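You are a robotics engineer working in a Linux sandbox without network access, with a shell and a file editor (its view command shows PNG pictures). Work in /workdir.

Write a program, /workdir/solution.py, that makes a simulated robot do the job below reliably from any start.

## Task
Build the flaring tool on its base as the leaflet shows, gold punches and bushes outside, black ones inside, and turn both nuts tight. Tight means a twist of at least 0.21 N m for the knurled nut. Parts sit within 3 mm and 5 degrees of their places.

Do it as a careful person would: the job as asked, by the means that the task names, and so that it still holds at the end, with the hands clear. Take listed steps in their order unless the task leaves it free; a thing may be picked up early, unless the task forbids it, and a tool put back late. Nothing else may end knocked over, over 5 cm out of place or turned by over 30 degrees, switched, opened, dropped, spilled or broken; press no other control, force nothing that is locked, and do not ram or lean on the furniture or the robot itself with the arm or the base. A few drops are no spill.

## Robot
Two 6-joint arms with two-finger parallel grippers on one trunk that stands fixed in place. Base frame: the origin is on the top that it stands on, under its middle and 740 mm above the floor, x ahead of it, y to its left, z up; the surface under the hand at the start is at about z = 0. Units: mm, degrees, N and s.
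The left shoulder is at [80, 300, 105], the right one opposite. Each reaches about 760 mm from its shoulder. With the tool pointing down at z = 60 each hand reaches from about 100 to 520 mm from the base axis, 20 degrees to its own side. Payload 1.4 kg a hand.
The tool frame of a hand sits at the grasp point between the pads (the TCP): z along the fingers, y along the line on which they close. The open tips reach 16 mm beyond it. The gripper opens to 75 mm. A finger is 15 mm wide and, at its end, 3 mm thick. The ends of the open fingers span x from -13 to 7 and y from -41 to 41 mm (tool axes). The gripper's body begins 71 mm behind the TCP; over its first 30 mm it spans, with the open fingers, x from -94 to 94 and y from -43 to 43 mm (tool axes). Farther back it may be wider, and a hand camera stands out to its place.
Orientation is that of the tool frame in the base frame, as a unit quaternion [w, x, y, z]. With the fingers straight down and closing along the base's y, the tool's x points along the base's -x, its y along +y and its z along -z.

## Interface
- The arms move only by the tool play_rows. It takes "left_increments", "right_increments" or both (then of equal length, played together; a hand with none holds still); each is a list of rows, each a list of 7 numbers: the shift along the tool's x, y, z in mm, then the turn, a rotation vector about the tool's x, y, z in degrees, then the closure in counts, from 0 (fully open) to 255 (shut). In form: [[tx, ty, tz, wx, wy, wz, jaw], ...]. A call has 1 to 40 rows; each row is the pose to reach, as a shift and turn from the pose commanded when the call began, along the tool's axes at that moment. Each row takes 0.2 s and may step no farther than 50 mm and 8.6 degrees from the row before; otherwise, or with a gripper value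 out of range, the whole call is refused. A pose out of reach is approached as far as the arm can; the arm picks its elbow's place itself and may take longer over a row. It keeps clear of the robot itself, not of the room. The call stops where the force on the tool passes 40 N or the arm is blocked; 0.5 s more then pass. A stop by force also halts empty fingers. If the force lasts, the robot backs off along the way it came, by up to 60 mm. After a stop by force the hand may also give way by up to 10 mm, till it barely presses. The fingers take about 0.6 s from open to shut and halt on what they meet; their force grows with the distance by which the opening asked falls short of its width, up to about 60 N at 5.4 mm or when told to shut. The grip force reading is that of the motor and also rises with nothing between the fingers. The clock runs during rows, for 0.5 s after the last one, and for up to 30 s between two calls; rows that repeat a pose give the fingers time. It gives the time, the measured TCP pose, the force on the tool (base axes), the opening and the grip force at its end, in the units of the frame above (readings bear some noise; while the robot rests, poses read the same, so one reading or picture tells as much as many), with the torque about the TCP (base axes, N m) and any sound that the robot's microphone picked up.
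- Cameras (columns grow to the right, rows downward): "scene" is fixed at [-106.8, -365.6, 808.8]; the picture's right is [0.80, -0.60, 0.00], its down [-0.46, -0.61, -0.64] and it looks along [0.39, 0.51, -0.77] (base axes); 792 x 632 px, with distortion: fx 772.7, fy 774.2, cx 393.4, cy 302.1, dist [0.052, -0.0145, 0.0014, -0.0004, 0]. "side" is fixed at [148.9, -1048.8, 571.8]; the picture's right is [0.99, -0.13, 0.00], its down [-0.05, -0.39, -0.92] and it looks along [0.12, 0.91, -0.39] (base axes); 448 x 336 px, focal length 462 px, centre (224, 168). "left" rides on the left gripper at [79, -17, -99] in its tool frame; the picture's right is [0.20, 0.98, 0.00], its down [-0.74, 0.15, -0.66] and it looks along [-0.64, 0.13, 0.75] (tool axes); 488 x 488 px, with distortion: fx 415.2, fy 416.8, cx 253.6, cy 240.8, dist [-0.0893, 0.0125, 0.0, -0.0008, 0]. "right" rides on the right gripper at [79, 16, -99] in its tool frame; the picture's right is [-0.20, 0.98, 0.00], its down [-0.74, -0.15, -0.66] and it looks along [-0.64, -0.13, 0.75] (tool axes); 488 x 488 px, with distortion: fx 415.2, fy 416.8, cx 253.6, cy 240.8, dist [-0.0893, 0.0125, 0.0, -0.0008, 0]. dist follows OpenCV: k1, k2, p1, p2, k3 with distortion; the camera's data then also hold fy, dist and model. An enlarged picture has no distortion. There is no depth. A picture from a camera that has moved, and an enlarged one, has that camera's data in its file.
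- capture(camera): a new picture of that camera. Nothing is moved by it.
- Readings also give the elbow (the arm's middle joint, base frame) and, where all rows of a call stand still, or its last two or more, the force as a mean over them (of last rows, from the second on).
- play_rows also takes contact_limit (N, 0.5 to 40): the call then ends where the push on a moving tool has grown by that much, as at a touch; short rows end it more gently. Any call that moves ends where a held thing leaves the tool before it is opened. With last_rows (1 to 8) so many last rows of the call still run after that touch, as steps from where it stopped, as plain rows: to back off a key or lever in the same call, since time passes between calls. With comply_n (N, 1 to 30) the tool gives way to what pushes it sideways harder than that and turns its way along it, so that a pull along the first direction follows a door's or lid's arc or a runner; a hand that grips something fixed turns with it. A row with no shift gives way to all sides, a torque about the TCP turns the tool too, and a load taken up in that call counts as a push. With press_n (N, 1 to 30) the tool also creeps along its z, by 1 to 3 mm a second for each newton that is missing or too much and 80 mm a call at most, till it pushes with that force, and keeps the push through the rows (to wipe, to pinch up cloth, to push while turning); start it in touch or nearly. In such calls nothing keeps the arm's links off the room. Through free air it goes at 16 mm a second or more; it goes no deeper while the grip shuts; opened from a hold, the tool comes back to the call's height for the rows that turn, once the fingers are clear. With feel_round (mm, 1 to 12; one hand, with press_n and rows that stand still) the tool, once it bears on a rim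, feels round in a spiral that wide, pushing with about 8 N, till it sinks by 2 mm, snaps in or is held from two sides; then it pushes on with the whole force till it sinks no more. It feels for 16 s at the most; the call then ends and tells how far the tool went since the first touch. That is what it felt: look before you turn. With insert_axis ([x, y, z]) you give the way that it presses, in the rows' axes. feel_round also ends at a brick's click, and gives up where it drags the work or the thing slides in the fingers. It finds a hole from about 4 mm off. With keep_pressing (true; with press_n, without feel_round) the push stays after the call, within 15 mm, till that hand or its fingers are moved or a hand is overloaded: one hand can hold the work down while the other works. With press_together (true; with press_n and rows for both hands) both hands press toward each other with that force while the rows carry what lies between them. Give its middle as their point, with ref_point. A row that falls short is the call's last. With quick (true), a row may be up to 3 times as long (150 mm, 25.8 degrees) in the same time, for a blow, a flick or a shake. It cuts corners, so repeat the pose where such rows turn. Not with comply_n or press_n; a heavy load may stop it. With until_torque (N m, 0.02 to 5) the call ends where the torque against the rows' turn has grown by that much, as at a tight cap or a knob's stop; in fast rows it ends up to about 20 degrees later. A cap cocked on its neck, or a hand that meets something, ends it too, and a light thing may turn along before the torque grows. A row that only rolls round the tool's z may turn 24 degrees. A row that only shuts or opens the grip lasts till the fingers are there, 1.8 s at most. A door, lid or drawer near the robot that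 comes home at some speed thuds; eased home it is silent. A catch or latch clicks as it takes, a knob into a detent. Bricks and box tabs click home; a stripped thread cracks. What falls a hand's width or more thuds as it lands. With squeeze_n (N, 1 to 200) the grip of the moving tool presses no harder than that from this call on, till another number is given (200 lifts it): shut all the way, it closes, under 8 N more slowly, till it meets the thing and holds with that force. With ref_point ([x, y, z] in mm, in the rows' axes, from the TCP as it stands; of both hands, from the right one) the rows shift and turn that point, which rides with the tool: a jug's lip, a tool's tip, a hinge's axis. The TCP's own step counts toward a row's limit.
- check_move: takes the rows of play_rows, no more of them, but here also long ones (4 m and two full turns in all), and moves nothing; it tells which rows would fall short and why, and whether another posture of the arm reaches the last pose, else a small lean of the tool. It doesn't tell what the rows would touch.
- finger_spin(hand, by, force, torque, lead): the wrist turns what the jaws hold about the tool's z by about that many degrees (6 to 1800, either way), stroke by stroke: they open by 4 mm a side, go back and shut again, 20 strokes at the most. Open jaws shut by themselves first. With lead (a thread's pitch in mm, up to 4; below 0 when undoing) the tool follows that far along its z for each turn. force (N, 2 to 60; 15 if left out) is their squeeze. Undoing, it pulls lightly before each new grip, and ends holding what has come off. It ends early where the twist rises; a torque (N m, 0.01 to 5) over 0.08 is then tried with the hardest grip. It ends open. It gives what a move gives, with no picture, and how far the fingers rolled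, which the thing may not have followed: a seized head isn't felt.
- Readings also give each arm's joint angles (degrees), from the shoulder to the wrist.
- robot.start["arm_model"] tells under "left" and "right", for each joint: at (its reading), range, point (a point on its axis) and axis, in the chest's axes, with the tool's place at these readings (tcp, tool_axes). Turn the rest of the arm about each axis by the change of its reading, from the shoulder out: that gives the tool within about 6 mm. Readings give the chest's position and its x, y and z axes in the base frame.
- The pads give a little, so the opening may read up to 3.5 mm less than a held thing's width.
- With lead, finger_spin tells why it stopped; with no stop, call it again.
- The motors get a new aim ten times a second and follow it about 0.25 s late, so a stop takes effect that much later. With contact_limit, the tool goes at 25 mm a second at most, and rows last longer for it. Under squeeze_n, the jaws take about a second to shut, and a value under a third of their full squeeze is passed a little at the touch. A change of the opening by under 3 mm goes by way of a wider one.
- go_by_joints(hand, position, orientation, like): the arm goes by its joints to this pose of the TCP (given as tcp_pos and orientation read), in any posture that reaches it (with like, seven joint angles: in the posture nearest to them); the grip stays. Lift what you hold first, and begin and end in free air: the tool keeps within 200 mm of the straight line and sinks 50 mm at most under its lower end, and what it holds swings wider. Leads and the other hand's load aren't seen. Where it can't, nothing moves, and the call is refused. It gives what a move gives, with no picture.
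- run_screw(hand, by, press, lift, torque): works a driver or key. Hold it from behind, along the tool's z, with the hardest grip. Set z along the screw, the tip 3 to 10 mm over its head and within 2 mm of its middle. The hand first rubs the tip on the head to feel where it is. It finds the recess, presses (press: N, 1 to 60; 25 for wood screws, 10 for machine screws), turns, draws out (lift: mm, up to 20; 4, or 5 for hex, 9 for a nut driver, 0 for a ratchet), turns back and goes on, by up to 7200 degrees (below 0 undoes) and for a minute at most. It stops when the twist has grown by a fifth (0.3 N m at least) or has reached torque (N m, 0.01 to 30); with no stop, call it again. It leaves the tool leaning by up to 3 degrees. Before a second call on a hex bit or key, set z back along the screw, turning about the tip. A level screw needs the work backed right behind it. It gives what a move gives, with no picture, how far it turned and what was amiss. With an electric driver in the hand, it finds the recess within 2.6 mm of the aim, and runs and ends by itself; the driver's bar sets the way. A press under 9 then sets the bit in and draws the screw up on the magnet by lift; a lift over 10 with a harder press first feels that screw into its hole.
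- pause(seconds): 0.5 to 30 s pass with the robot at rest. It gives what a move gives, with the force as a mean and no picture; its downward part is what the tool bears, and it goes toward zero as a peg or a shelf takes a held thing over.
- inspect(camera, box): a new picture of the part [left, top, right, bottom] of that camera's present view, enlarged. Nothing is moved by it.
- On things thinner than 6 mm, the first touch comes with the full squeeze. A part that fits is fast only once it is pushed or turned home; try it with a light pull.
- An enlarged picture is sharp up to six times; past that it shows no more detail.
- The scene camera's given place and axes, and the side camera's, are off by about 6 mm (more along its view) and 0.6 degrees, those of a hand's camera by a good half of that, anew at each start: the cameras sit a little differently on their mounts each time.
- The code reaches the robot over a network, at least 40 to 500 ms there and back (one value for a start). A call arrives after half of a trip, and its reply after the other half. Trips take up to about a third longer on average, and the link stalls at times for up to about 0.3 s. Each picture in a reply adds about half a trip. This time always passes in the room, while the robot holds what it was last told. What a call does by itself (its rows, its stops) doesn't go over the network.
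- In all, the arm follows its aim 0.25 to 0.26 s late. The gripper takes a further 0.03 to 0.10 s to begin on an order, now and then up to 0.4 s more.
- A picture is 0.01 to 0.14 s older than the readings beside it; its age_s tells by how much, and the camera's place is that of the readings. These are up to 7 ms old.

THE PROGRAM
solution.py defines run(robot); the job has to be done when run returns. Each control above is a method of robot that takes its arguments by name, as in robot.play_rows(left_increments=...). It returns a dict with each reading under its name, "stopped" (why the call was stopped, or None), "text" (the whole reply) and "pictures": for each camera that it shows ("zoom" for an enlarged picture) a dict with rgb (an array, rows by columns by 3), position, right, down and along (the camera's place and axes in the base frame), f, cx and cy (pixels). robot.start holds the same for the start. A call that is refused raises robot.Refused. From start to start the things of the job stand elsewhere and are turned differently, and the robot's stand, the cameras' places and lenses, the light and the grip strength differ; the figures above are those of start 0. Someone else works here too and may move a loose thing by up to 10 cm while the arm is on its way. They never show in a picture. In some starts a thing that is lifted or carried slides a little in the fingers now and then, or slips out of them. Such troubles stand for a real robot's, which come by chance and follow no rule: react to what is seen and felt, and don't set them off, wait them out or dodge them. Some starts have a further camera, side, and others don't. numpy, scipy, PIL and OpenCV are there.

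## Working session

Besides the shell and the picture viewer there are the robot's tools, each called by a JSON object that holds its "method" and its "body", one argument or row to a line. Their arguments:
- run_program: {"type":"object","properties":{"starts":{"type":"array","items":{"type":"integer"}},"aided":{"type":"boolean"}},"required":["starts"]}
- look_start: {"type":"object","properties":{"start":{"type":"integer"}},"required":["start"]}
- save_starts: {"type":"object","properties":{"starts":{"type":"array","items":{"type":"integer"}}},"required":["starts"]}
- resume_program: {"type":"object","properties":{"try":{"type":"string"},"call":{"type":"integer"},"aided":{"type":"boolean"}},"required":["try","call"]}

Start 0 reads:
time_s: 0.0
left_tcp_pos: [396.7, 297.5, 131.8]
left_orientation: [-0.003, -0.002, 1.0, -0.003]
left_contact_force: [0.5, 0.2, 0.4]
left_moment: [-0.01, 0.02, 0.01]
left_width: 74.9
left_finger_force: 0.1
left_joint angles: [0.2, 24.9, 0.0, 72.6, 82.8, 89.7, 0.5]
left_elbow: [191.0, 298.9, 343.8]
right_tcp_pos: [398.8, -297.2, 130.9]
right_orientation: [0.003, 0.003, 1.0, 0.003]
right_contact_force: [-0.5, 0.0, 0.2]
right_moment: [0.0, 0.04, -0.03]
right_width: 74.9
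right_finger_force: 0.0
right_joint angles: [0.2, 24.8, 0.0, 72.9, 82.0, 89.7, 0.5]
right_elbow: [191.0, -299.2, 345.2]
chest position: [-0.1, -0.0, 105.2]
chest axes: [[1.0, 0.0, 0.0], [0.0, 1.0, 0.0], [0.0, 0.0, 1.0]]
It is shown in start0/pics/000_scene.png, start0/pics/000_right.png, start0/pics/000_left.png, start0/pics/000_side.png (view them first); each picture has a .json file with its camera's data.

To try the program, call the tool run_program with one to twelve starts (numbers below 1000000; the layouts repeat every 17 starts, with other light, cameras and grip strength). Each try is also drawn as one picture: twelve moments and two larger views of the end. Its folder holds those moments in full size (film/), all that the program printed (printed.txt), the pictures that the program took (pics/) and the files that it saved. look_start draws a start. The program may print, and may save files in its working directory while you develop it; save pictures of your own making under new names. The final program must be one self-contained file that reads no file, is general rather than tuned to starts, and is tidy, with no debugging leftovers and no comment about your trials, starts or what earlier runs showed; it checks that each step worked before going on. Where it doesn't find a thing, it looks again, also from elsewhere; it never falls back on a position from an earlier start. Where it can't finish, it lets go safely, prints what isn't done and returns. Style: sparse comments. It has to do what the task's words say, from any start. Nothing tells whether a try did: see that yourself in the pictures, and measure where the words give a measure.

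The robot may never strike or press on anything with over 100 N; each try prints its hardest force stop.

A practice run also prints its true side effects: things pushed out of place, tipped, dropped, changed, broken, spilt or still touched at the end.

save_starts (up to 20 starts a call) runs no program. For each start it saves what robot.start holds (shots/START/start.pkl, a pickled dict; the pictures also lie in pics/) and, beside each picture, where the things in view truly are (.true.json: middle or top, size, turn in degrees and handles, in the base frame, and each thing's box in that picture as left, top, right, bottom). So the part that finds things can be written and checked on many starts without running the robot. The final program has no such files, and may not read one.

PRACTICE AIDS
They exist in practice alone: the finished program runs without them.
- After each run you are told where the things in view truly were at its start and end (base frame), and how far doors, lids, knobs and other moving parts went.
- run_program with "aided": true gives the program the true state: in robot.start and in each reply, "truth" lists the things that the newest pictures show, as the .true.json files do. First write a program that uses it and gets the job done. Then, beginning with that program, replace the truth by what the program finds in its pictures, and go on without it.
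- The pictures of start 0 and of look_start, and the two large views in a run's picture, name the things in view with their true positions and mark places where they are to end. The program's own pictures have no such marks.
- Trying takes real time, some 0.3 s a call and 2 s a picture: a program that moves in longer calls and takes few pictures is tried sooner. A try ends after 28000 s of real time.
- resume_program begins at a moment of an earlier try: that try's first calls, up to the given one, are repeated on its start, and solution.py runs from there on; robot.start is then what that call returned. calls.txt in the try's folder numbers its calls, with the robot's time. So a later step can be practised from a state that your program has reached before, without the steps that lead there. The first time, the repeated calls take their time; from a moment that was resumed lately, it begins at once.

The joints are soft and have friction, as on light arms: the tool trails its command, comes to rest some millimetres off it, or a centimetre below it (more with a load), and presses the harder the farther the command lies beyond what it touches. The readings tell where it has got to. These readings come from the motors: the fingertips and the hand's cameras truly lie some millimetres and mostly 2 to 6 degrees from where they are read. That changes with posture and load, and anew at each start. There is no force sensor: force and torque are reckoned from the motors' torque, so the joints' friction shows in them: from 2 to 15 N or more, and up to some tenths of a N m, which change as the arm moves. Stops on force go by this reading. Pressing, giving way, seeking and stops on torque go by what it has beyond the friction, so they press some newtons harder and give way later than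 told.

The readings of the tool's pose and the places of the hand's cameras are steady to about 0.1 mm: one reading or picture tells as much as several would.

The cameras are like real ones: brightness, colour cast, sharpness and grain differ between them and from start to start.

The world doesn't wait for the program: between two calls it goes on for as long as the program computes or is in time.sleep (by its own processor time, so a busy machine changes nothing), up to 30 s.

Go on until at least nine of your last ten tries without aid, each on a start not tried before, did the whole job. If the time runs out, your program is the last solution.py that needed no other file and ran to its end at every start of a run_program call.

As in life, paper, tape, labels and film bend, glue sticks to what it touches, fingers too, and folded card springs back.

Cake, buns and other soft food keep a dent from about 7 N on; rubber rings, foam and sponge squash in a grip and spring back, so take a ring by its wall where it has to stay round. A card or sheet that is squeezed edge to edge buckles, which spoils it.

```bash
cd /workdir; ls -laR . | head -60; cat start0/pics/*.json; nproc; free -g; python3 -V
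```

```text
.:
total 16
drwxr-xr-x  4 agent agent 4096 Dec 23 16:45 .
drwxr-xr-x 22 root  root  4096 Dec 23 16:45 ..
drwxr-xr-x  2 agent agent 4096 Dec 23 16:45 pics
drwxr-xr-x  3 agent agent 4096 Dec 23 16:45 start0

./pics:
total 8
drwxr-xr-x 2 agent agent 4096 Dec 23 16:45 .
drwxr-xr-x 4 agent agent 4096 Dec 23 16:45 ..

./start0:
total 12
drwxr-xr-x 3 agent agent 4096 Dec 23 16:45 .
drwxr-xr-x 4 agent agent 4096 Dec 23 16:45 ..
drwxr-xr-x 2 agent agent 4096 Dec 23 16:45 pics

./start0/pics:
total 1556
drwxr-xr-x 2 agent agent   4096 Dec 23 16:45 .
drwxr-xr-x 3 agent agent   4096 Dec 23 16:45 ..
-rw-r--r-- 1 agent agent    270 Jan  1  1970 000_left.json
-rw-r--r-- 1 agent agent 289441 Jan  1  1970 000_left.png
-rw-r--r-- 1 agent agent    272 Jan  1  1970 000_right.json
-rw-r--r-- 1 agent agent 307178 Jan  1  1970 000_right.png
-rw-r--r-- 1 agent agent    272 Jan  1  1970 000_scene.json
-rw-r--r-- 1 agent agent 734133 Jan  1  1970 000_scene.png
-rw-r--r-- 1 agent agent    197 Jan  1  1970 000_side.json
-rw-r--r-- 1 agent agent 232472 Jan  1  1970 000_side.png
{"position": [318.2, 281.4, 232.2], "right": [-0.2068, 0.9783, -0.0043], "down": [0.7407, 0.1594, 0.6527], "along": [0.6392, 0.1318, -0.7577], "f": 415.2, "cx": 253.6, "cy": 240.8, "fy": 416.8, "dist": [-0.0893, 0.0125, 0.0, -0.0008, 0], "model": "radial", "age_s": 0.1}{"position": [318.9, -280.8, 231.3], "right": [0.2079, 0.9782, 0.0056], "down": [0.7337, -0.1597, 0.6605], "along": [0.647, -0.1333, -0.7508], "f": 415.2, "cx": 253.6, "cy": 240.8, "fy": 416.8, "dist": [-0.0893, 0.0125, 0.0, -0.0008, 0], "model": "radial", "age_s": 0.112}{"position": [-106.8, -365.6, 808.8], "right": [0.7994, -0.6009, 0.0], "down": [-0.4608, -0.613, -0.6418], "along": [0.3856, 0.513, -0.7669], "f": 772.7, "cx": 393.4, "cy": 302.1,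 "fy": 774.2, "dist": [0.052, -0.0145, 0.0014, -0.0004, 0], "model": "radial", "age_s": 0.11}{"position": [148.9, -1048.8, 571.8], "right": [0.9921, -0.1257, 0.0], "down": [-0.0496, -0.3917, -0.9188], "along": [0.1155, 0.9115, -0.3948], "f": 461.6, "cx": 224.0, "cy": 168.0, "age_s": 0.121}2
               total        used        free      shared  buff/cache   available
Mem:               3           0           3           0           0           3
Swap:              0           0           0
Python 3.13.15
```

View /workdir/start0/pics/000_scene.png

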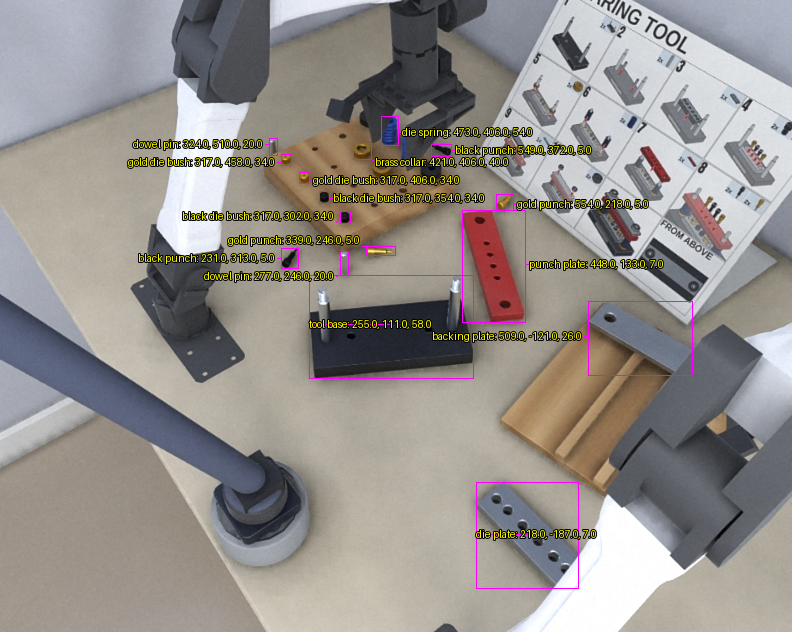

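View /workdir/start0/pics/000_right.png

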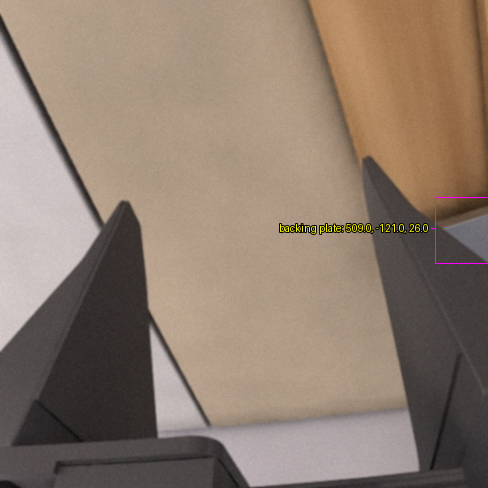

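View /workdir/start0/pics/000_left.png

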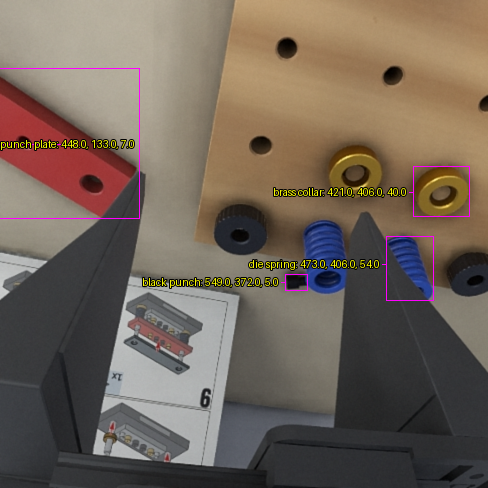

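View /workdir/start0/pics/000_side.png

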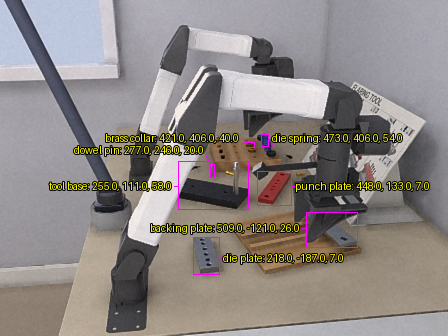

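{"method": "save_starts", "body": {
  "starts": [0,1,2,3,4,5,6,7,8,9,10,11,12,13,14,15,16]
}}

```text
shots/0: start.pkl, pics/000_scene.true.json, pics/000_right.true.json, pics/000_left.true.json, pics/000_side.true.json
shots/1: start.pkl, pics/000_scene.true.json, pics/000_right.true.json, pics/000_left.true.json, pics/000_side.true.json
shots/2: start.pkl, pics/000_scene.true.json, pics/000_right.true.json, pics/000_left.true.json, pics/000_side.true.json
shots/3: start.pkl, pics/000_scene.true.json, pics/000_right.true.json, pics/000_left.true.json, pics/000_side.true.json
shots/4: start.pkl, pics/000_scene.true.json, pics/000_right.true.json, pics/000_left.true.json, pics/000_side.true.json
shots/5: start.pkl, pics/000_scene.true.json, pics/000_right.true.json, pics/000_left.true.json, pics/000_side.true.json
shots/6: start.pkl, pics/000_scene.true.json, pics/000_right.true.json, pics/000_left.true.json, pics/000_side.true.json
shots/7: start.pkl, pics/000_scene.true.json, pics/000_right.true.json, pics/000_left.true.json, pics/000_side.true.json
shots/8: start.pkl, pics/000_scene.true.json, pics/000_right.true.json, pics/000_left.true.json, pics/000_side.true.json
shots/9: start.pkl, pics/000_scene.true.json, pics/000_right.true.json, pics/000_left.true.json, pics/000_side.true.json
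shots/10: start.pkl, pics/000_scene.true.json, pics/000_right.true.json, pics/000_left.true.json, pics/000_side.true.json
shots/11: start.pkl, pics/000_scene.true.json, pics/000_right.true.json, pics/000_left.true.json, pics/000_side.true.json
shots/12: start.pkl, pics/000_scene.true.json, pics/000_right.true.json, pics/000_left.true.json, pics/000_side.true.json
shots/13: start.pkl, pics/000_scene.true.json, pics/000_right.true.json, pics/000_left.true.json, pics/000_side.true.json
shots/14: start.pkl, pics/000_scene.true.json, pics/000_right.true.json, pics/000_left.true.json, pics/000_side.true.json
shots/15: start.pkl, pics/000_scene.true.json, pics/000_right.true.json, pics/000_left.true.json, pics/000_side.true.json
shots/16: start.pkl, pics/000_scene.true.json, pics/000_right.true.json, pics/000_left.true.json, pics/000_side.true.json
```

{"method": "look_start", "body": {
  "start": 1
}}

```text
time_s: 0.0
left_tcp_pos: [398.8, 297.2, 131.9]
left_orientation: [0.003, -0.002, 1.0, -0.003]
left_contact_force: [-0.8, -0.5, -1.0]
left_moment: [-0.01, 0.01, -0.03]
left_width: 75.0
left_finger_force: 0.0
left_joint angles: [0.3, 24.8, 0.0, 72.6, 82.3, 89.7, 0.5]
left_elbow: [190.9, 299.0, 344.9]
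right_tcp_pos: [398.3, -297.5, 131.0]
right_orientation: [0.002, 0.004, 1.0, 0.003]
right_contact_force: [-1.0, 0.0, -0.1]
right_moment: [0.0, -0.02, -0.04]
right_width: 75.0
right_finger_force: 0.2
right_joint angles: [0.2, 24.8, 0.0, 72.8, 82.2, 89.8, 0.6]
right_elbow: [191.2, -298.8, 345.1]
chest position: [0.1, 0.1, 104.8]
chest axes: [[1.0, 0.0, 0.0], [0.0, 1.0, 0.0], [0.0, 0.0, 1.0]]
pictures: runs/002_start1/pics/000_scene.png, runs/002_start1/pics/000_right.png, runs/002_start1/pics/000_left.png, runs/002_start1/pics/000_side.png
```

```bash
cd /workdir; ls -la shots/0 shots/0/pics; for f in shots/0/pics/*.true.json; do echo $f; cat $f; echo; done; python3 -c "
import pickle
d=pickle.load(open('shots/0/start.pkl','rb'))
for k,v in d.items():
    if k=='pictures':
        for c,p in v.items(): print(c,{a:(b if a!='rgb' else b.shape) for a,b in p.items()})
    else: print(k,':',v)
"; pip list 2>/dev/null
```

```text
shots/0:
total 3324
drwxr-xr-x  3 agent agent    4096 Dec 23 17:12 .
drwxr-xr-x 19 agent agent    4096 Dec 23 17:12 ..
drwxr-xr-x  2 agent agent    4096 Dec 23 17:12 pics
-rw-r--r--  1 agent agent 3387443 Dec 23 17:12 start.pkl

shots/0/pics:
total 1620
drwxr-xr-x 2 agent agent   4096 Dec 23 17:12 .
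drwxr-xr-x 3 agent agent   4096 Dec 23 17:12 ..
-rw-r--r-- 1 agent agent    270 Jan  1  1970 000_left.json
-rw-r--r-- 1 agent agent 299614 Jan  1  1970 000_left.png
-rw-r--r-- 1 agent agent   2352 Jan  1  1970 000_left.true.json
-rw-r--r-- 1 agent agent    272 Jan  1  1970 000_right.json
-rw-r--r-- 1 agent agent 329147 Jan  1  1970 000_right.png
-rw-r--r-- 1 agent agent   2266 Jan  1  1970 000_right.true.json
-rw-r--r-- 1 agent agent    272 Jan  1  1970 000_scene.json
-rw-r--r-- 1 agent agent 742266 Jan  1  1970 000_scene.png
-rw-r--r-- 1 agent agent   2701 Jan  1  1970 000_scene.true.json
-rw-r--r-- 1 agent agent    197 Jan  1  1970 000_side.json
-rw-r--r-- 1 agent agent 234587 Jan  1  1970 000_side.png
-rw-r--r-- 1 agent agent   2440 Jan  1  1970 000_side.true.json
shots/0/pics/000_left.true.json
{"time_s": 0.0, "things": [{"name": "tool base", "centre": [255.0, 111.0, 58.0], "size": [200.0, 90.0, 117.0], "yaw": 150.0, "tilt": 0, "foot_top_z": [0.0, 117.0]}, {"name": "die plate", "centre": [218.0, -187.0, 7.0], "size": [120.0, 40.0, 14.0], "yaw": -87.0, "tilt": 0, "foot_top_z": [0.0, 14.0]}, {"name": "punch plate", "centre": [448.0, 133.0, 7.0], "size": [196.0, 44.0, 14.0], "yaw": -119.0, "tilt": 0, "foot_top_z": [0.0, 14.0], "box": [-10, 68, 139, 218]}, {"name": "backing plate", "centre": [509.0, -121.0, 26.0], "size": [196.0, 44.0, 8.0], "yaw": -77.0, "tilt": 0, "foot_top_z": [22.0, 30.0]}, {"name": "gold die bush", "centre": [317.0, 458.0, 34.0], "size": [14.0, 14.0, 23.0], "yaw": -90.0, "tilt": 0, "foot_top_z": [22.0, 45.0]}, {"name": "gold punch", "centre": [554.0, 218.0, 5.0], "size": [12.0, 12.0, 40.0], "yaw": -71.0, "tilt": 83, "foot_top_z": [-5.0, 14.0]}, {"name": "black die bush", "centre": [317.0, 354.0, 34.0], "size": [14.0, 14.0, 23.0], "yaw": -90.0, "tilt":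 0, "foot_top_z": [22.0, 45.0]}, {"name": "black punch", "centre": [231.0, 313.0, 5.0], "size": [12.0, 12.0, 40.0], "yaw": -57.0, "tilt": 83, "foot_top_z": [-5.0, 14.0]}, {"name": "black die bush", "centre": [317.0, 302.0, 34.0], "size": [14.0, 14.0, 23.0], "yaw": -90.0, "tilt": 0, "foot_top_z": [22.0, 45.0]}, {"name": "black punch", "centre": [549.0, 372.0, 5.0], "size": [12.0, 12.0, 40.0], "yaw": 14.0, "tilt": 83, "foot_top_z": [-5.0, 14.0], "box": [285, 274, 307, 290]}, {"name": "gold die bush", "centre": [317.0, 406.0, 34.0], "size": [14.0, 14.0, 23.0], "yaw": -90.0, "tilt": 0, "foot_top_z": [22.0, 45.0]}, {"name": "gold punch", "centre": [339.0, 246.0, 5.0], "size": [12.0, 12.0, 40.0], "yaw": -134.0, "tilt": 83, "foot_top_z": [-6.0, 15.0]}, {"name": "dowel pin", "centre": [277.0, 246.0, 20.0], "size": [10.0, 10.0, 40.0], "yaw": -29.0, "tilt": 0, "foot_top_z": [0.0, 40.0]}, {"name": "brass collar", "centre": [421.0, 406.0, 40.0], "size": [28.0, 28.0, 10.0], "yaw": -90.0, "tilt": 0, "foot_top_z": [35.0, 45.0], "box": [413, 166, 469, 216]}, {"name": "die spring", "centre": [473.0, 406.0, 54.0], "size": [25.0, 25.0, 38.0], "yaw": -90.0, "tilt": 0, "foot_top_z": [35.0, 73.0], "box": [386, 236, 433, 300]}, {"name": "dowel pin", "centre": [324.0, 510.0, 20.0], "size": [10.0, 10.0, 40.0], "yaw": 60.0, "tilt": 0, "foot_top_z": [0.0, 40.0]}]}
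shots/0/pics/000_right.true.json
{"time_s": 0.0, "things": [{"name": "tool base", "centre": [255.0, 111.0, 58.0], "size": [200.0, 90.0, 117.0], "yaw": 150.0, "tilt": 0, "foot_top_z": [0.0, 117.0]}, {"name": "die plate", "centre": [218.0, -187.0, 7.0], "size": [120.0, 40.0, 14.0], "yaw": -87.0, "tilt": 0, "foot_top_z": [0.0, 14.0]}, {"name": "punch plate", "centre": [448.0, 133.0, 7.0], "size": [196.0, 44.0, 14.0], "yaw": -119.0, "tilt": 0, "foot_top_z": [0.0, 14.0]}, {"name": "backing plate", "centre": [509.0, -121.0, 26.0], "size": [196.0, 44.0, 8.0], "yaw": -77.0, "tilt": 0, "foot_top_z": [22.0, 30.0], "box": [435, 197, 516, 263]}, {"name": "gold die bush", "centre": [317.0, 458.0, 34.0], "size": [14.0, 14.0, 23.0], "yaw": -90.0, "tilt": 0, "foot_top_z": [22.0, 45.0]}, {"name": "gold punch", "centre": [554.0, 218.0, 5.0], "size": [12.0, 12.0, 40.0], "yaw": -71.0, "tilt": 83, "foot_top_z": [-5.0, 14.0]}, {"name": "black die bush", "centre": [317.0, 354.0, 34.0], "size": [14.0, 14.0, 23.0], "yaw": -90.0, "tilt": 0, "foot_top_z": [22.0, 45.0]}, {"name": "black punch", "centre": [231.0, 313.0, 5.0], "size": [12.0, 12.0, 40.0], "yaw": -57.0, "tilt": 83, "foot_top_z": [-5.0, 14.0]}, {"name": "black die bush", "centre": [317.0, 302.0, 34.0], "size": [14.0, 14.0, 23.0], "yaw": -90.0, "tilt": 0, "foot_top_z": [22.0, 45.0]}, {"name": "black punch", "centre": [549.0, 372.0, 5.0], "size": [12.0, 12.0, 40.0], "yaw": 14.0, "tilt": 83, "foot_top_z": [-5.0, 14.0]}, {"name": "gold die bush", "centre": [317.0, 406.0, 34.0], "size": [14.0, 14.0, 23.0], "yaw": -90.0, "tilt": 0, "foot_top_z": [22.0, 45.0]}, {"name": "gold punch", "centre": [339.0, 246.0, 5.0], "size": [12.0, 12.0, 40.0], "yaw": -134.0, "tilt": 83, "foot_top_z": [-6.0, 15.0]}, {"name": "dowel pin", "centre": [277.0, 246.0,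 20.0], "size": [10.0, 10.0, 40.0], "yaw": -29.0, "tilt": 0, "foot_top_z": [0.0, 40.0]}, {"name": "brass collar", "centre": [421.0, 406.0, 40.0], "size": [28.0, 28.0, 10.0], "yaw": -90.0, "tilt": 0, "foot_top_z": [35.0, 45.0]}, {"name": "die spring", "centre": [473.0, 406.0, 54.0], "size": [25.0, 25.0, 38.0], "yaw": -90.0, "tilt": 0, "foot_top_z": [35.0, 73.0]}, {"name": "dowel pin", "centre": [324.0, 510.0, 20.0], "size": [10.0, 10.0, 40.0], "yaw": 60.0, "tilt": 0, "foot_top_z": [0.0, 40.0]}]}
shots/0/pics/000_scene.true.json
{"time_s": 0.0, "things": [{"name": "tool base", "centre": [255.0, 111.0, 58.0], "size": [200.0, 90.0, 117.0], "yaw": 150.0, "tilt": 0, "foot_top_z": [0.0, 117.0], "box": [309, 275, 473, 378]}, {"name": "die plate", "centre": [218.0, -187.0, 7.0], "size": [120.0, 40.0, 14.0], "yaw": -87.0, "tilt": 0, "foot_top_z": [0.0, 14.0], "box": [476, 482, 578, 588]}, {"name": "punch plate", "centre": [448.0, 133.0, 7.0], "size": [196.0, 44.0, 14.0], "yaw": -119.0, "tilt": 0, "foot_top_z": [0.0, 14.0], "box": [462, 210, 525, 322]}, {"name": "backing plate", "centre": [509.0, -121.0, 26.0], "size": [196.0, 44.0, 8.0], "yaw": -77.0, "tilt": 0, "foot_top_z": [22.0, 30.0], "box": [588, 301, 692, 375]}, {"name": "gold die bush", "centre": [317.0, 458.0, 34.0], "size": [14.0, 14.0, 23.0], "yaw": -90.0, "tilt": 0, "foot_top_z": [22.0, 45.0], "box": [281, 154, 291, 165]}, {"name": "gold punch", "centre": [554.0, 218.0, 5.0], "size": [12.0, 12.0, 40.0], "yaw": -71.0, "tilt": 83, "foot_top_z": [-5.0, 14.0], "box": [496, 194, 513, 210]}, {"name": "black die bush", "centre": [317.0, 354.0, 34.0], "size": [14.0, 14.0, 23.0], "yaw": -90.0, "tilt": 0, "foot_top_z": [22.0, 45.0], "box": [319, 191, 329, 203]}, {"name": "black punch", "centre": [231.0, 313.0, 5.0], "size": [12.0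, 12.0, 40.0], "yaw": -57.0, "tilt": 83, "foot_top_z": [-5.0, 14.0], "box": [281, 248, 298, 268]}, {"name": "black die bush", "centre": [317.0, 302.0, 34.0], "size": [14.0, 14.0, 23.0], "yaw": -90.0, "tilt": 0, "foot_top_z": [22.0, 45.0], "box": [340, 211, 350, 223]}, {"name": "black punch", "centre": [549.0, 372.0, 5.0], "size": [12.0, 12.0, 40.0], "yaw": 14.0, "tilt": 83, "foot_top_z": [-5.0, 14.0], "box": [431, 144, 451, 156]}, {"name": "gold die bush", "centre": [317.0, 406.0, 34.0], "size": [14.0, 14.0, 23.0], "yaw": -90.0, "tilt": 0, "foot_top_z": [22.0, 45.0], "box": [299, 172, 309, 183]}, {"name": "gold punch", "centre": [339.0, 246.0, 5.0], "size": [12.0, 12.0, 40.0], "yaw": -134.0, "tilt": 83, "foot_top_z": [-6.0, 15.0], "box": [366, 246, 395, 255]}, {"name": "dowel pin", "centre": [277.0, 246.0, 20.0], "size": [10.0, 10.0, 40.0], "yaw": -29.0, "tilt": 0, "foot_top_z": [0.0, 40.0], "box": [340, 251, 348, 275]}, {"name": "brass collar", "centre": [421.0, 406.0, 40.0], "size": [28.0, 28.0, 10.0], "yaw": -90.0, "tilt": 0, "foot_top_z": [35.0, 45.0], "box": [353, 143, 371, 159]}, {"name": "die spring", "centre": [473.0, 406.0, 54.0], "size": [25.0, 25.0, 38.0], "yaw": -90.0, "tilt": 0, "foot_top_z": [35.0, 73.0], "box": [381, 116, 398, 145]}, {"name": "dowel pin", "centre": [324.0, 510.0, 20.0], "size": [10.0, 10.0, 40.0], "yaw": 60.0, "tilt": 0, "foot_top_z": [0.0, 40.0], "box": [269, 138, 277, 155]}]}
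shots/0/pics/000_side.true.json
{"time_s": 0.0, "things": [{"name": "tool base", "centre": [255.0, 111.0, 58.0], "size": [200.0, 90.0, 117.0], "yaw": 150.0, "tilt": 0, "foot_top_z": [0.0, 117.0], "box": [178, 161, 248, 209]}, {"name": "die plate", "centre": [218.0, -187.0, 7.0], "size": [120.0, 40.0, 14.0], "yaw": -87.0, "tilt": 0, "foot_top_z": [0.0, 14.0], "box": [193, 237, 219, 274]}, {"name": "punch plate", "centre": [448.0, 133.0, 7.0], "size": [196.0, 44.0, 14.0], "yaw": -119.0, "tilt": 0, "foot_top_z": [0.0, 14.0], "box": [257, 171, 291, 205]}, {"name": "backing plate", "centre": [509.0, -121.0, 26.0], "size": [196.0, 44.0, 8.0], "yaw": -77.0, "tilt": 0, "foot_top_z": [22.0, 30.0], "box": [306, 212, 357, 247]}, {"name": "gold die bush", "centre": [317.0, 458.0, 34.0], "size": [14.0, 14.0, 23.0], "yaw": -90.0, "tilt": 0, "foot_top_z": [22.0, 45.0]}, {"name": "gold punch", "centre": [554.0, 218.0, 5.0], "size": [12.0, 12.0, 40.0], "yaw": -71.0, "tilt": 83, "foot_top_z": [-5.0, 14.0]}, {"name": "black die bush", "centre": [317.0, 354.0, 34.0], "size": [14.0, 14.0, 23.0], "yaw": -90.0, "tilt": 0, "foot_top_z": [22.0, 45.0]}, {"name": "black punch", "centre": [231.0, 313.0, 5.0], "size": [12.0, 12.0, 40.0], "yaw": -57.0, "tilt": 83, "foot_top_z": [-5.0, 14.0]}, {"name": "black die bush", "centre": [317.0, 302.0, 34.0], "size": [14.0, 14.0, 23.0], "yaw": -90.0, "tilt": 0, "foot_top_z": [22.0, 45.0]}, {"name": "black punch", "centre": [549.0, 372.0, 5.0], "size": [12.0, 12.0, 40.0], "yaw": 14.0, "tilt": 83, "foot_top_z": [-5.0, 14.0]}, {"name": "gold die bush", "centre": [317.0, 406.0, 34.0], "size": [14.0, 14.0, 23.0], "yaw": -90.0, "tilt": 0, "foot_top_z": [22.0, 45.0]}, {"name": "gold punch", "centre": [339.0, 246.0, 5.0], "size": [12.0, 12.0, 40.0], "yaw": -134.0, "tilt":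 83, "foot_top_z": [-6.0, 15.0]}, {"name": "dowel pin", "centre": [277.0, 246.0, 20.0], "size": [10.0, 10.0, 40.0], "yaw": -29.0, "tilt": 0, "foot_top_z": [0.0, 40.0], "box": [210, 164, 214, 177]}, {"name": "brass collar", "centre": [421.0, 406.0, 40.0], "size": [28.0, 28.0, 10.0], "yaw": -90.0, "tilt": 0, "foot_top_z": [35.0, 45.0], "box": [245, 142, 254, 147]}, {"name": "die spring", "centre": [473.0, 406.0, 54.0], "size": [25.0, 25.0, 38.0], "yaw": -90.0, "tilt": 0, "foot_top_z": [35.0, 73.0], "box": [261, 134, 268, 146]}, {"name": "dowel pin", "centre": [324.0, 510.0, 20.0], "size": [10.0, 10.0, 40.0], "yaw": 60.0, "tilt": 0, "foot_top_z": [0.0, 40.0]}]}
stopped : None
text : time_s: 0.0
left_tcp_pos: [396.7, 297.5, 131.8]
left_orientation: [-0.003, -0.002, 1.0, -0.003]
left_contact_force: [0.5, 0.2, 0.4]
left_moment: [-0.01, 0.02, 0.01]
left_width: 74.9
left_finger_force: 0.1
left_joint angles: [0.2, 24.9, 0.0, 72.6, 82.8, 89.7, 0.5]
left_elbow: [191.0, 298.9, 343.8]
right_tcp_pos: [398.8, -297.2, 130.9]
right_orientation: [0.003, 0.003, 1.0, 0.003]
right_contact_force: [-0.5, 0.0, 0.2]
right_moment: [0.0, 0.04, -0.03]
right_width: 74.9
right_finger_force: 0.0
right_joint angles: [0.2, 24.8, 0.0, 72.9, 82.0, 89.7, 0.5]
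right_elbow: [191.0, -299.2, 345.2]
chest position: [-0.1, -0.0, 105.2]
chest axes: [[1.0, 0.0, 0.0], [0.0, 1.0, 0.0], [0.0, 0.0, 1.0]]
time_s : 0.0
left_tcp_pos : [396.7, 297.5, 131.8]
left_orientation : [-0.003, -0.002, 1.0, -0.003]
left_contact_force : [0.5, 0.2, 0.4]
left_moment : [-0.01, 0.02, 0.01]
left_width : 74.9
left_finger_force : 0.1
left_joint angles : [0.2, 24.9, 0.0, 72.6, 82.8, 89.7, 0.5]
left_elbow : [191.0, 298.9, 343.8]
right_tcp_pos : [398.8, -297.2, 130.9]
right_orientation : [0.003, 0.003, 1.0, 0.003]
right_contact_force : [-0.5, 0.0, 0.2]
right_moment : [0.0, 0.04, -0.03]
right_width : 74.9
right_finger_force : 0.0
right_joint angles : [0.2, 24.8, 0.0, 72.9, 82.0, 89.7, 0.5]
right_elbow : [191.0, -299.2, 345.2]
chest position : [-0.1, -0.0, 105.2]
chest axes : [[1.0, 0.0, 0.0], [0.0, 1.0, 0.0], [0.0, 0.0, 1.0]]
scene {'position': array([-106.8, -365.6,  808.8]), 'right': array([ 0.7994, -0.6009,  0.    ]), 'down': array([-0.4608, -0.613 , -0.6418]), 'along': array([ 0.3856,  0.513 , -0.7669]), 'f': 772.7, 'cx': 393.4, 'cy': 302.1, 'fy': 774.2, 'dist': array([ 0.052 , -0.0145,  0.0014, -0.0004,  0.    ]), 'model': 'radial', 'age_s': 0.11, 'rgb': (632, 792, 3)}
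right {'position': array([ 318.9, -280.8,  231.3]), 'right': array([0.2079, 0.9782, 0.0056]), 'down': array([ 0.7337, -0.1597,  0.6605]), 'along': array([ 0.647 , -0.1333, -0.7508]), 'f': 415.2, 'cx': 253.6, 'cy': 240.8, 'fy': 416.8, 'dist': array([-0.0893,  0.0125,  0.    , -0.0008,  0.    ]), 'model': 'radial', 'age_s': 0.112, 'rgb': (488, 488, 3)}
left {'position': array([318.2, 281.4, 232.2]), 'right': array([-0.2068,  0.9783, -0.0043]), 'down': array([0.7407, 0.1594, 0.6527]), 'along': array([ 0.6392,  0.1318, -0.7577]), 'f': 415.2, 'cx': 253.6, 'cy': 240.8, 'fy': 416.8, 'dist': array([-0.0893,  0.0125,  0.    , -0.0008,  0.    ]), 'model': 'radial', 'age_s': 0.1, 'rgb': (488, 488, 3)}
side {'position': array([  148.9, -1048.8,   571.8]), 'right': array([ 0.9921, -0.1257,  0.    ]), 'down': array([-0.0496, -0.3917, -0.9188]), 'along': array([ 0.1155,  0.9115, -0.3948]), 'f': 461.6, 'cx': 224.0, 'cy': 168.0, 'age_s': 0.121, 'rgb': (336, 448, 3)}
arm_model : {'left': {'at': [0.22, 24.91, 0.0, 72.59, 82.79, 89.73, 0.46], 'range': [[-148.0, 173.0], [-88.0, 118.0], [0.0, 0.0], [2.0, 175.0], [-88.0, 88.0], [2.0, 178.0], [-118.0, 118.0]], 'point': [[60.0, 300.0, -40.9], [80.0, 299.9, 0.0], [80.0, 299.9, 0.0], [191.2, 299.5, 239.5], [441.9, 298.5, 267.0], [481.0, 298.4, 192.8], [441.4, 298.4, 157.7]], 'axis': [[0.0, 0.0, -1.0], [0.0038, 1.0, 0.0], [0.0, 0.0, 0.0], [0.0038, 1.0, 0.0], [0.0038, 1.0, 0.0], [1.0, -0.0038, -0.0051], [0.0052, 0.0047, 1.0]], 'slides': [False, False, False, False, False, False, False], 'tcp': [396.7, 297.6, 26.9], 'tool_axes': [[-1.0, -0.0042, 0.0052], [-0.0042, 1.0, -0.0047], [-0.0052, -0.0047, -1.0]]}, 'right': {'at': [0.25, 24.79, 0.0, 72.89, 82.02, 89.7, 0.54], 'range': [[-148.0, 173.0], [-88.0, 118.0], [0.0, 0.0], [2.0, 175.0], [-88.0, 88.0],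 [2.0, 178.0], [-118.0, 118.0]], 'point': [[60.0, -300.0, -40.9], [80.0, -299.9, 0.0], [80.0, -299.9, 0.0], [190.7, -299.4, 239.7], [441.5, -298.3, 266.4], [481.4, -298.2, 192.7], [442.1, -298.2, 157.1]], 'axis': [[0.0, 0.0, 1.0], [-0.0043, 1.0, 0.0], [0.0, 0.0, 0.0], [-0.0043, 1.0, 0.0], [-0.0043, 1.0, 0.0], [-1.0, -0.0043, -0.0053], [0.0053, 0.0052, -1.0]], 'slides': [False, False, False, False, False, False, False], 'tcp': [398.8, -297.3, 25.9], 'tool_axes': [[-1.0, 0.005, -0.0053], [0.005, 1.0, 0.0052], [0.0053, 0.0052, -1.0]]}}
```

View /workdir/runs/002_start1/pics/000_scene.png

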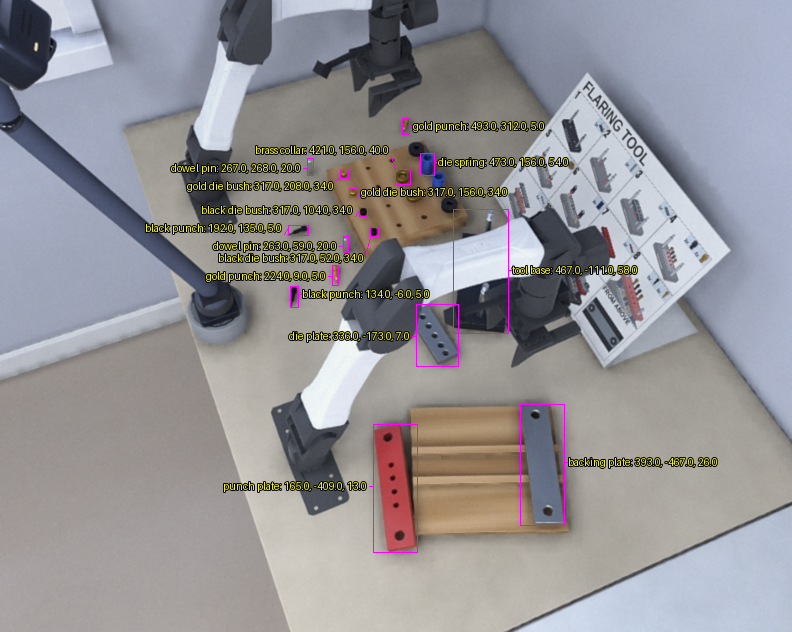

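```bash
cd /workdir; mkdir -p tools viz; cat > tools/montage.py <<'E'
import sys,cv2,numpy as np
def montage(files,out,cols=2,scale=1.0,labels=None):
    ims=[cv2.imread(f) if isinstance(f,str) else f for f in files]
    ims=[cv2.resize(i,None,fx=scale,fy=scale,interpolation=cv2.INTER_CUBIC if scale>1 else cv2.INTER_AREA) for i in ims]
    h=max(i.shape[0] for i in ims);w=max(i.shape[1] for i in ims)
    rows=(len(ims)+cols-1)//cols
    M=np.zeros((rows*h,cols*w,3),np.uint8)
    for k,i in enumerate(ims):
        i=i.copy()
        lab=labels[k] if labels else (files[k][-28:] if isinstance(files[k],str) else str(k))
        cv2.putText(i,lab,(4,16),0,0.5,(0,255,255),1)
        M[k//cols*h:k//cols*h+i.shape[0],k%cols*w:k%cols*w+i.shape[1]]=i
    cv2.imwrite(out,M)
if __name__=='__main__':
    montage(sys.argv[4:],sys.argv[1],int(sys.argv[2]),float(sys.argv[3]))
E
python3 tools/montage.py viz/m1.png 2 1 shots/{2,3,4,5}/pics/000_scene.png
python3 tools/montage.py viz/m2.png 2 1 shots/{6,7,8,9}/pics/000_scene.png
python3 tools/montage.py viz/m3.png 2 1 shots/{10,11,12,13}/pics/000_scene.png
python3 tools/montage.py viz/m4.png 2 1 shots/{14,15,16,0}/pics/000_scene.png
python3 - <<'E'
import json
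for s in range(17):
    t=json.load(open(f'shots/{s}/pics/000_scene.true.json'))['things']
    j=json.load(open(f'shots/{s}/pics/000_scene.json'))
    print('START',s,j['position'],j['f'])
    print('  '+'; '.join(f"{x['name']} {[int(v) for v in x['centre']]} y{int(x['yaw'])} t{x['tilt']}" for x in t))
E
python3 -c "import numpy,scipy,cv2,PIL;print(numpy.__version__,scipy.__version__,cv2.__version__,PIL.__version__)"; python3 -c "import mujoco" ; python3 -c "import torch"; python3 -c "import matplotlib"; python3 -c "import numba"; which gcc
```

```text
START 0 [-106.8, -365.6, 808.8] 772.7
  tool base [255, 111, 58] y150 t0; die plate [218, -187, 7] y-87 t0; punch plate [448, 133, 7] y-119 t0; backing plate [509, -121, 26] y-77 t0; gold die bush [317, 458, 34] y-90 t0; gold punch [554, 218, 5] y-71 t83; black die bush [317, 354, 34] y-90 t0; black punch [231, 313, 5] y-57 t83; black die bush [317, 302, 34] y-90 t0; black punch [549, 372, 5] y14 t83; gold die bush [317, 406, 34] y-90 t0; gold punch [339, 246, 5] y-134 t83; dowel pin [277, 246, 20] y-29 t0; brass collar [421, 406, 40] y-90 t0; die spring [473, 406, 54] y-90 t0; dowel pin [324, 510, 20] y60 t0
START 1 [-25.1, -829.8, 1246.7] 819.8
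  tool base [467, -111, 58] y-120 t0; die plate [336, -173, 7] y95 t0; punch plate [165, -409, 13] y-106 t16; backing plate [393, -467, 26] y-112 t0; gold die bush [317, 208, 34] y-90 t0; gold punch [224, 9, 5] y161 t83; black die bush [317, 104, 34] y-90 t0; black punch [192, 135, 5] y92 t83; black die bush [317, 52, 34] y-90 t0; black punch [134, -6, 5] y150 t83; gold die bush [317, 156, 34] y-90 t0; gold punch [493, 312, 5] y143 t83; dowel pin [267, 268, 20] y91 t0; brass collar [421, 156, 40] y-90 t0; die spring [473, 156, 54] y-90 t0; dowel pin [263, 59, 20] y-21 t0
START 2 [341.1, 673.0, 950.0] 725.8
  tool base [369, 121, 58] y-90 t0; die plate [318, -160, 17] y147 t10; punch plate [455, -233, 29] y-84 t0; backing plate [540, -224, 26] y-84 t0; gold die bush [291, 474, 34] y-82 t0; gold punch [254, -7, 5] y-137 t83; black die bush [306, 371, 34] y-82 t0; black punch [635, 454, 5] y143 t83; black die bush [313, 320, 34] y-82 t0; black punch [442, 217, 5] y12 t83; gold die bush [298, 423, 34] y-82 t0; gold punch [239, 108, 5] y-168 t83; dowel pin [440, 261, 20] y117 t0; brass collar [401, 438, 40] y-82 t0; die spring [453, 445, 54] y-82 t0; dowel pin [491, 233, 20] y-115 t0
START 3 [-6.9, -388.9, 971.0] 667.6
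  tool base [436, 155, 58] y75 t0; die plate [190, -168, 7] y-171 t0; punch plate [178, 71, 7] y25 t0; backing plate [459, -186, 26] y-95 t0; gold die bush [267, 508, 34] y-90 t0; gold punch [370, 288, 5] y-93 t83; black die bush [267, 404, 34] y-90 t0; black punch [282, 187, 5] y-38 t83; black die bush [267, 352, 34] y-90 t0; black punch [233, 175, 5] y-166 t83; gold die bush [267, 456, 34] y-90 t0; gold punch [484, 525, 5] y-152 t83; dowel pin [188, 420, 20] y-2 t0; brass collar [371, 456, 40] y-90 t0; die spring [423, 456, 54] y-90 t0; dowel pin [241, 271, 20] y165 t0
START 4 [87.0, -166.9, 1075.8] 680.6
  tool base [433, -166, 58] y-2 t0; die plate [189, -256, 13] y-140 t17; punch plate [278, -426, 19] y178 t0; backing plate [414, -377, 26] y-94 t0; gold die bush [240, 212, 34] y-88 t0; gold punch [484, 43, 5] y-179 t83; black die bush [245, 108, 34] y-88 t0; black punch [486, -9, 5] y40 t83; black die bush [247, 56, 34] y-88 t0; black punch [360, 355, 5] y56 t83; gold die bush [243, 160, 34] y-88 t0; gold punch [444, -61, 5] y-14 t83; dowel pin [264, 330, 20] y-19 t0; brass collar [346, 164, 40] y-88 t0; die spring [398, 166, 54] y-88 t0; dowel pin [394, -2, 20] y-59 t0
START 5 [-80.8, -449.6, 1014.6] 798.4
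  tool base [280, 42, 58] y177 t0; die plate [286, -196, 7] y89 t0; punch plate [399, -349, 29] y-109 t0; backing plate [481, -376, 26] y-109 t0; gold die bush [335, 347, 34] y-90 t0; black die bush [334, 243, 34] y-90 t0; black punch [136, 94, 5] y-44 t83; black die bush [334, 191, 34] y-90 t0; black punch [221, 197, 5] y-127 t83; gold die bush [334, 295, 34] y-90 t0; gold punch [557, 266, 5] y-63 t83; dowel pin [405, 136, 20] y-83 t0; brass collar [438, 294, 40] y-90 t0; die spring [490, 294, 54] y-90 t0; dowel pin [542, 334, 20] y133 t0; brass collar [438, 242, 40] y-90 t0
START 6 [-229.0, -521.4, 748.9] 720.9
  tool base [314, 98, 58] y-102 t0; die plate [247, -341, 15] y138 t9; punch plate [378, -262, 29] y-78 t0; backing plate [462, -245, 26] y-78 t0; gold die bush [267, 408, 34] y-90 t0; gold punch [267, -106, 5] y79 t83; black die bush [267, 304, 34] y-90 t0; black punch [468, 190, 5] y-59 t83; black die bush [267, 252, 34] y-90 t0; black punch [172, 102, 5] y-6 t83; gold die bush [267, 356, 34] y-90 t0; gold punch [440, 55, 5] y62 t83; dowel pin [459, 468, 20] y-150 t0; brass collar [371, 356, 40] y-90 t0; die spring [423, 356, 54] y-90 t0; dowel pin [195, 256, 20] y136 t0
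START 7 [-43.0, -522.2, 761.8] 645.6
  tool base [457, 64, 58] y100 t0; die plate [275, -226, 13] y-108 t18; punch plate [430, -221, 29] y-90 t0; backing plate [516, -220, 26] y-90 t0; gold die bush [317, 458, 34] y-90 t0; gold punch [351, 148, 5] y-88 t83; black die bush [317, 354, 34] y-90 t0; black punch [482, 239, 5] y134 t83; black die bush [317, 302, 34] y-90 t0; black punch [300, 191, 5] y176 t83; gold die bush [317, 406, 34] y-90 t0; gold punch [124, 378, 5] y-77 t83; dowel pin [393, 499, 20] y-114 t0; brass collar [421, 406, 40] y-90 t0; die spring [473, 406, 54] y-90 t0; dowel pin [264, 510, 20] y-141 t0
START 8 [-53.6, -545.3, 826.5] 709.1
  tool base [481, -73, 58] y-75 t0; die plate [217, -171, 7] y-153 t0; punch plate [375, -392, 29] y-88 t0; backing plate [461, -389, 26] y-88 t0; gold die bush [332, 244, 34] y-86 t0; gold punch [352, -232, 5] y153 t83; black die bush [339, 140, 34] y-86 t0; black punch [392, 347, 5] y-145 t83; black die bush [342, 88, 34] y-86 t0; black punch [640, 213, 5] y-157 t83; gold die bush [335, 192, 34] y-86 t0; gold punch [245, 321, 5] y74 t83; dowel pin [427, 306, 20] y3 t0; brass collar [439, 199, 40] y-86 t0; die spring [491, 202, 54] y-86 t0; dowel pin [260, 43, 20] y7 t0
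START 9 [-207.7, -492.2, 703.1] 694.8
  tool base [387, 209, 58] y-87 t0; die plate [240, 70, 7] y-97 t0; punch plate [230, -228, 16] y134 t6; backing plate [458, -185, 26] y-90 t0; gold die bush [267, 508, 34] y-90 t0; gold punch [380, 606, 5] y34 t83; black die bush [267, 404, 34] y-90 t0; black punch [263, 321, 25] y47 t1; black die bush [267, 352, 34] y-90 t0; black punch [279, 265, 5] y118 t83; gold die bush [267, 456, 34] y-90 t0; gold punch [204, 305, 5] y-44 t83; dowel pin [301, 548, 20] y-93 t0; brass collar [371, 456, 40] y-90 t0; die spring [423, 456, 54] y-90 t0; dowel pin [497, 274, 20] y-27 t0
START 10 [7.1, 201.4, 1095.0] 734.8
  tool base [361, 112, 58] y50 t0; die plate [229, -188, 7] y-96 t0; punch plate [368, -138, 13] y-163 t17; backing plate [567, -245, 26] y-83 t0; gold die bush [317, 458, 34] y-90 t0; gold punch [503, 171, 5] y-64 t83; black die bush [317, 354, 34] y-90 t0; black punch [251, 287, 5] y-124 t83; black die bush [317, 302, 34] y-90 t0; black punch [531, 441, 5] y-147 t83; gold die bush [317, 406, 34] y-90 t0; gold punch [337, 230, 5] y-100 t83; dowel pin [259, 462, 20] y118 t0; brass collar [421, 406, 40] y-90 t0; die spring [473, 406, 54] y-90 t0; dowel pin [211, 178, 20] y74 t0
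START 11 [125.1, -114.2, 1088.4] 702.3
  tool base [484, -95, 58] y-73 t0; die plate [342, -208, 7] y131 t0; punch plate [205, -334, 7] y84 t0; backing plate [469, -377, 26] y-92 t0; gold die bush [305, 289, 34] y-96 t0; gold punch [541, 91, 5] y-176 t83; black die bush [295, 185, 34] y-96 t0; black punch [486, 49, 5] y-94 t83; black die bush [289, 134, 34] y-96 t0; black punch [243, 7, 5] y100 t83; gold die bush [300, 237, 34] y-96 t0; gold punch [202, 204, 5] y-85 t83; dowel pin [502, 343, 20] y-25 t0; brass collar [403, 227, 40] y-96 t0; die spring [455, 222, 54] y-96 t0; dowel pin [203, 126, 20] y-112 t0
START 12 [-64.6, -482.0, 933.7] 755.5
  tool base [467, -40, 58] y-77 t0; die plate [201, -268, 7] y-83 t0; punch plate [395, -330, 29] y-110 t0; backing plate [475, -360, 26] y-110 t0; gold die bush [303, 332, 34] y-93 t0; gold punch [597, 264, 5] y61 t83; black die bush [298, 228, 34] y-93 t0; black punch [202, 152, 5] y118 t83; black die bush [295, 176, 34] y-93 t0; black punch [537, 177, 5] y128 t83; gold die bush [300, 280, 34] y-93 t0; gold punch [391, 385, 5] y94 t83; dowel pin [302, 407, 20] y135 t0; brass collar [404, 275, 40] y-93 t0; die spring [456, 272, 54] y-93 t0; dowel pin [342, -118, 20] y161 t0
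START 13 [-31.3, 7.0, 1078.9] 766.7
  tool base [514, -134, 58] y-87 t0; die plate [316, -498, 15] y129 t8; punch plate [339, -180, 7] y28 t0; backing plate [558, -479, 26] y-100 t0; gold die bush [317, 258, 34] y-90 t0; gold punch [210, 157, 5] y-78 t83; black die bush [317, 154, 34] y-90 t0; black punch [362, 5, 5] y87 t83; black die bush [317, 102, 34] y-90 t0; black punch [506, 43, 5] y115 t83; gold die bush [317, 206, 34] y-90 t0; gold punch [218, 339, 5] y-34 t83; dowel pin [406, 64, 20] y-176 t0; brass collar [421, 206, 40] y-90 t0; die spring [473, 206, 54] y-90 t0; dowel pin [523, 305, 20] y-65 t0
START 14 [-56.2, -500.7, 909.3] 733.3
  tool base [225, 53, 58] y-147 t0; die plate [214, -181, 7] y-62 t0; punch plate [419, -324, 29] y-111 t0; backing plate [499, -354, 26] y-111 t0; gold die bush [304, 355, 34] y-92 t0; gold punch [376, 500, 5] y79 t83; black die bush [301, 252, 34] y-92 t0; black punch [444, 408, 5] y103 t83; black die bush [299, 200, 34] y-92 t0; black punch [629, 355, 5] y-19 t83; gold die bush [302, 304, 34] y-92 t0; gold punch [566, 336, 5] y16 t83; dowel pin [303, 412, 20] y-33 t0; brass collar [406, 300, 40] y-92 t0; die spring [458, 298, 54] y-92 t0; dowel pin [376, 436, 20] y-156 t0
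START 15 [32.2, -394.0, 977.7] 816.4
  tool base [455, 166, 58] y-85 t0; die plate [160, -89, 7] y106 t0; punch plate [271, 93, 7] y133 t0; backing plate [519, -176, 26] y-84 t0; gold die bush [168, 400, 34] y-95 t0; gold punch [421, 528, 5] y46 t83; black die bush [158, 297, 34] y-95 t0; black punch [285, 486, 5] y-151 t83; black die bush [153, 245, 34] y-95 t0; gold die bush [163, 349, 34] y-95 t0; gold punch [538, 493, 5] y-125 t83; dowel pin [172, 529, 20] y-107 t0; brass collar [266, 339, 40] y-95 t0; die spring [318, 334, 54] y-95 t0; dowel pin [305, 556, 20] y131 t0; brass collar [262, 287, 40] y-95 t0
START 16 [60.9, 168.1, 1111.2] 783.8
  tool base [255, 58, 58] y-165 t0; die plate [233, -246, 7] y-99 t0; punch plate [460, -231, 29] y-91 t0; backing plate [546, -233, 26] y-91 t0; gold die bush [324, 457, 34] y-88 t0; gold punch [427, 566, 5] y154 t83; black die bush [329, 353, 34] y-88 t0; black punch [634, 442, 5] y-139 t83; black die bush [331, 301, 34] y-88 t0; black punch [411, 220, 5] y-59 t83; gold die bush [326, 405, 34] y-88 t0; gold punch [240, 221, 5] y92 t83; dowel pin [541, 370, 20] y-2 t0; brass collar [430, 409, 40] y-88 t0; die spring [482, 412, 54] y-88 t0; dowel pin [225, 198, 20] y71 t0
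2.3.5 1.16.1 4.12.0 12.3.0Traceback (most recent call last):
  File "<string>", line 1, in <module>
    import torch
ModuleNotFoundError: No module named 'torch'
Traceback (most recent call last):
  File "<string>", line 1, in <module>
    import matplotlib
ModuleNotFoundError: No module named 'matplotlib'
Traceback (most recent call last):
  File "<string>", line 1, in <module>
    import numba
ModuleNotFoundError: No module named 'numba'
which: no gcc in (/usr/local/sbin:/usr/local/bin:/usr/sbin:/usr/bin:/sbin:/bin)
```

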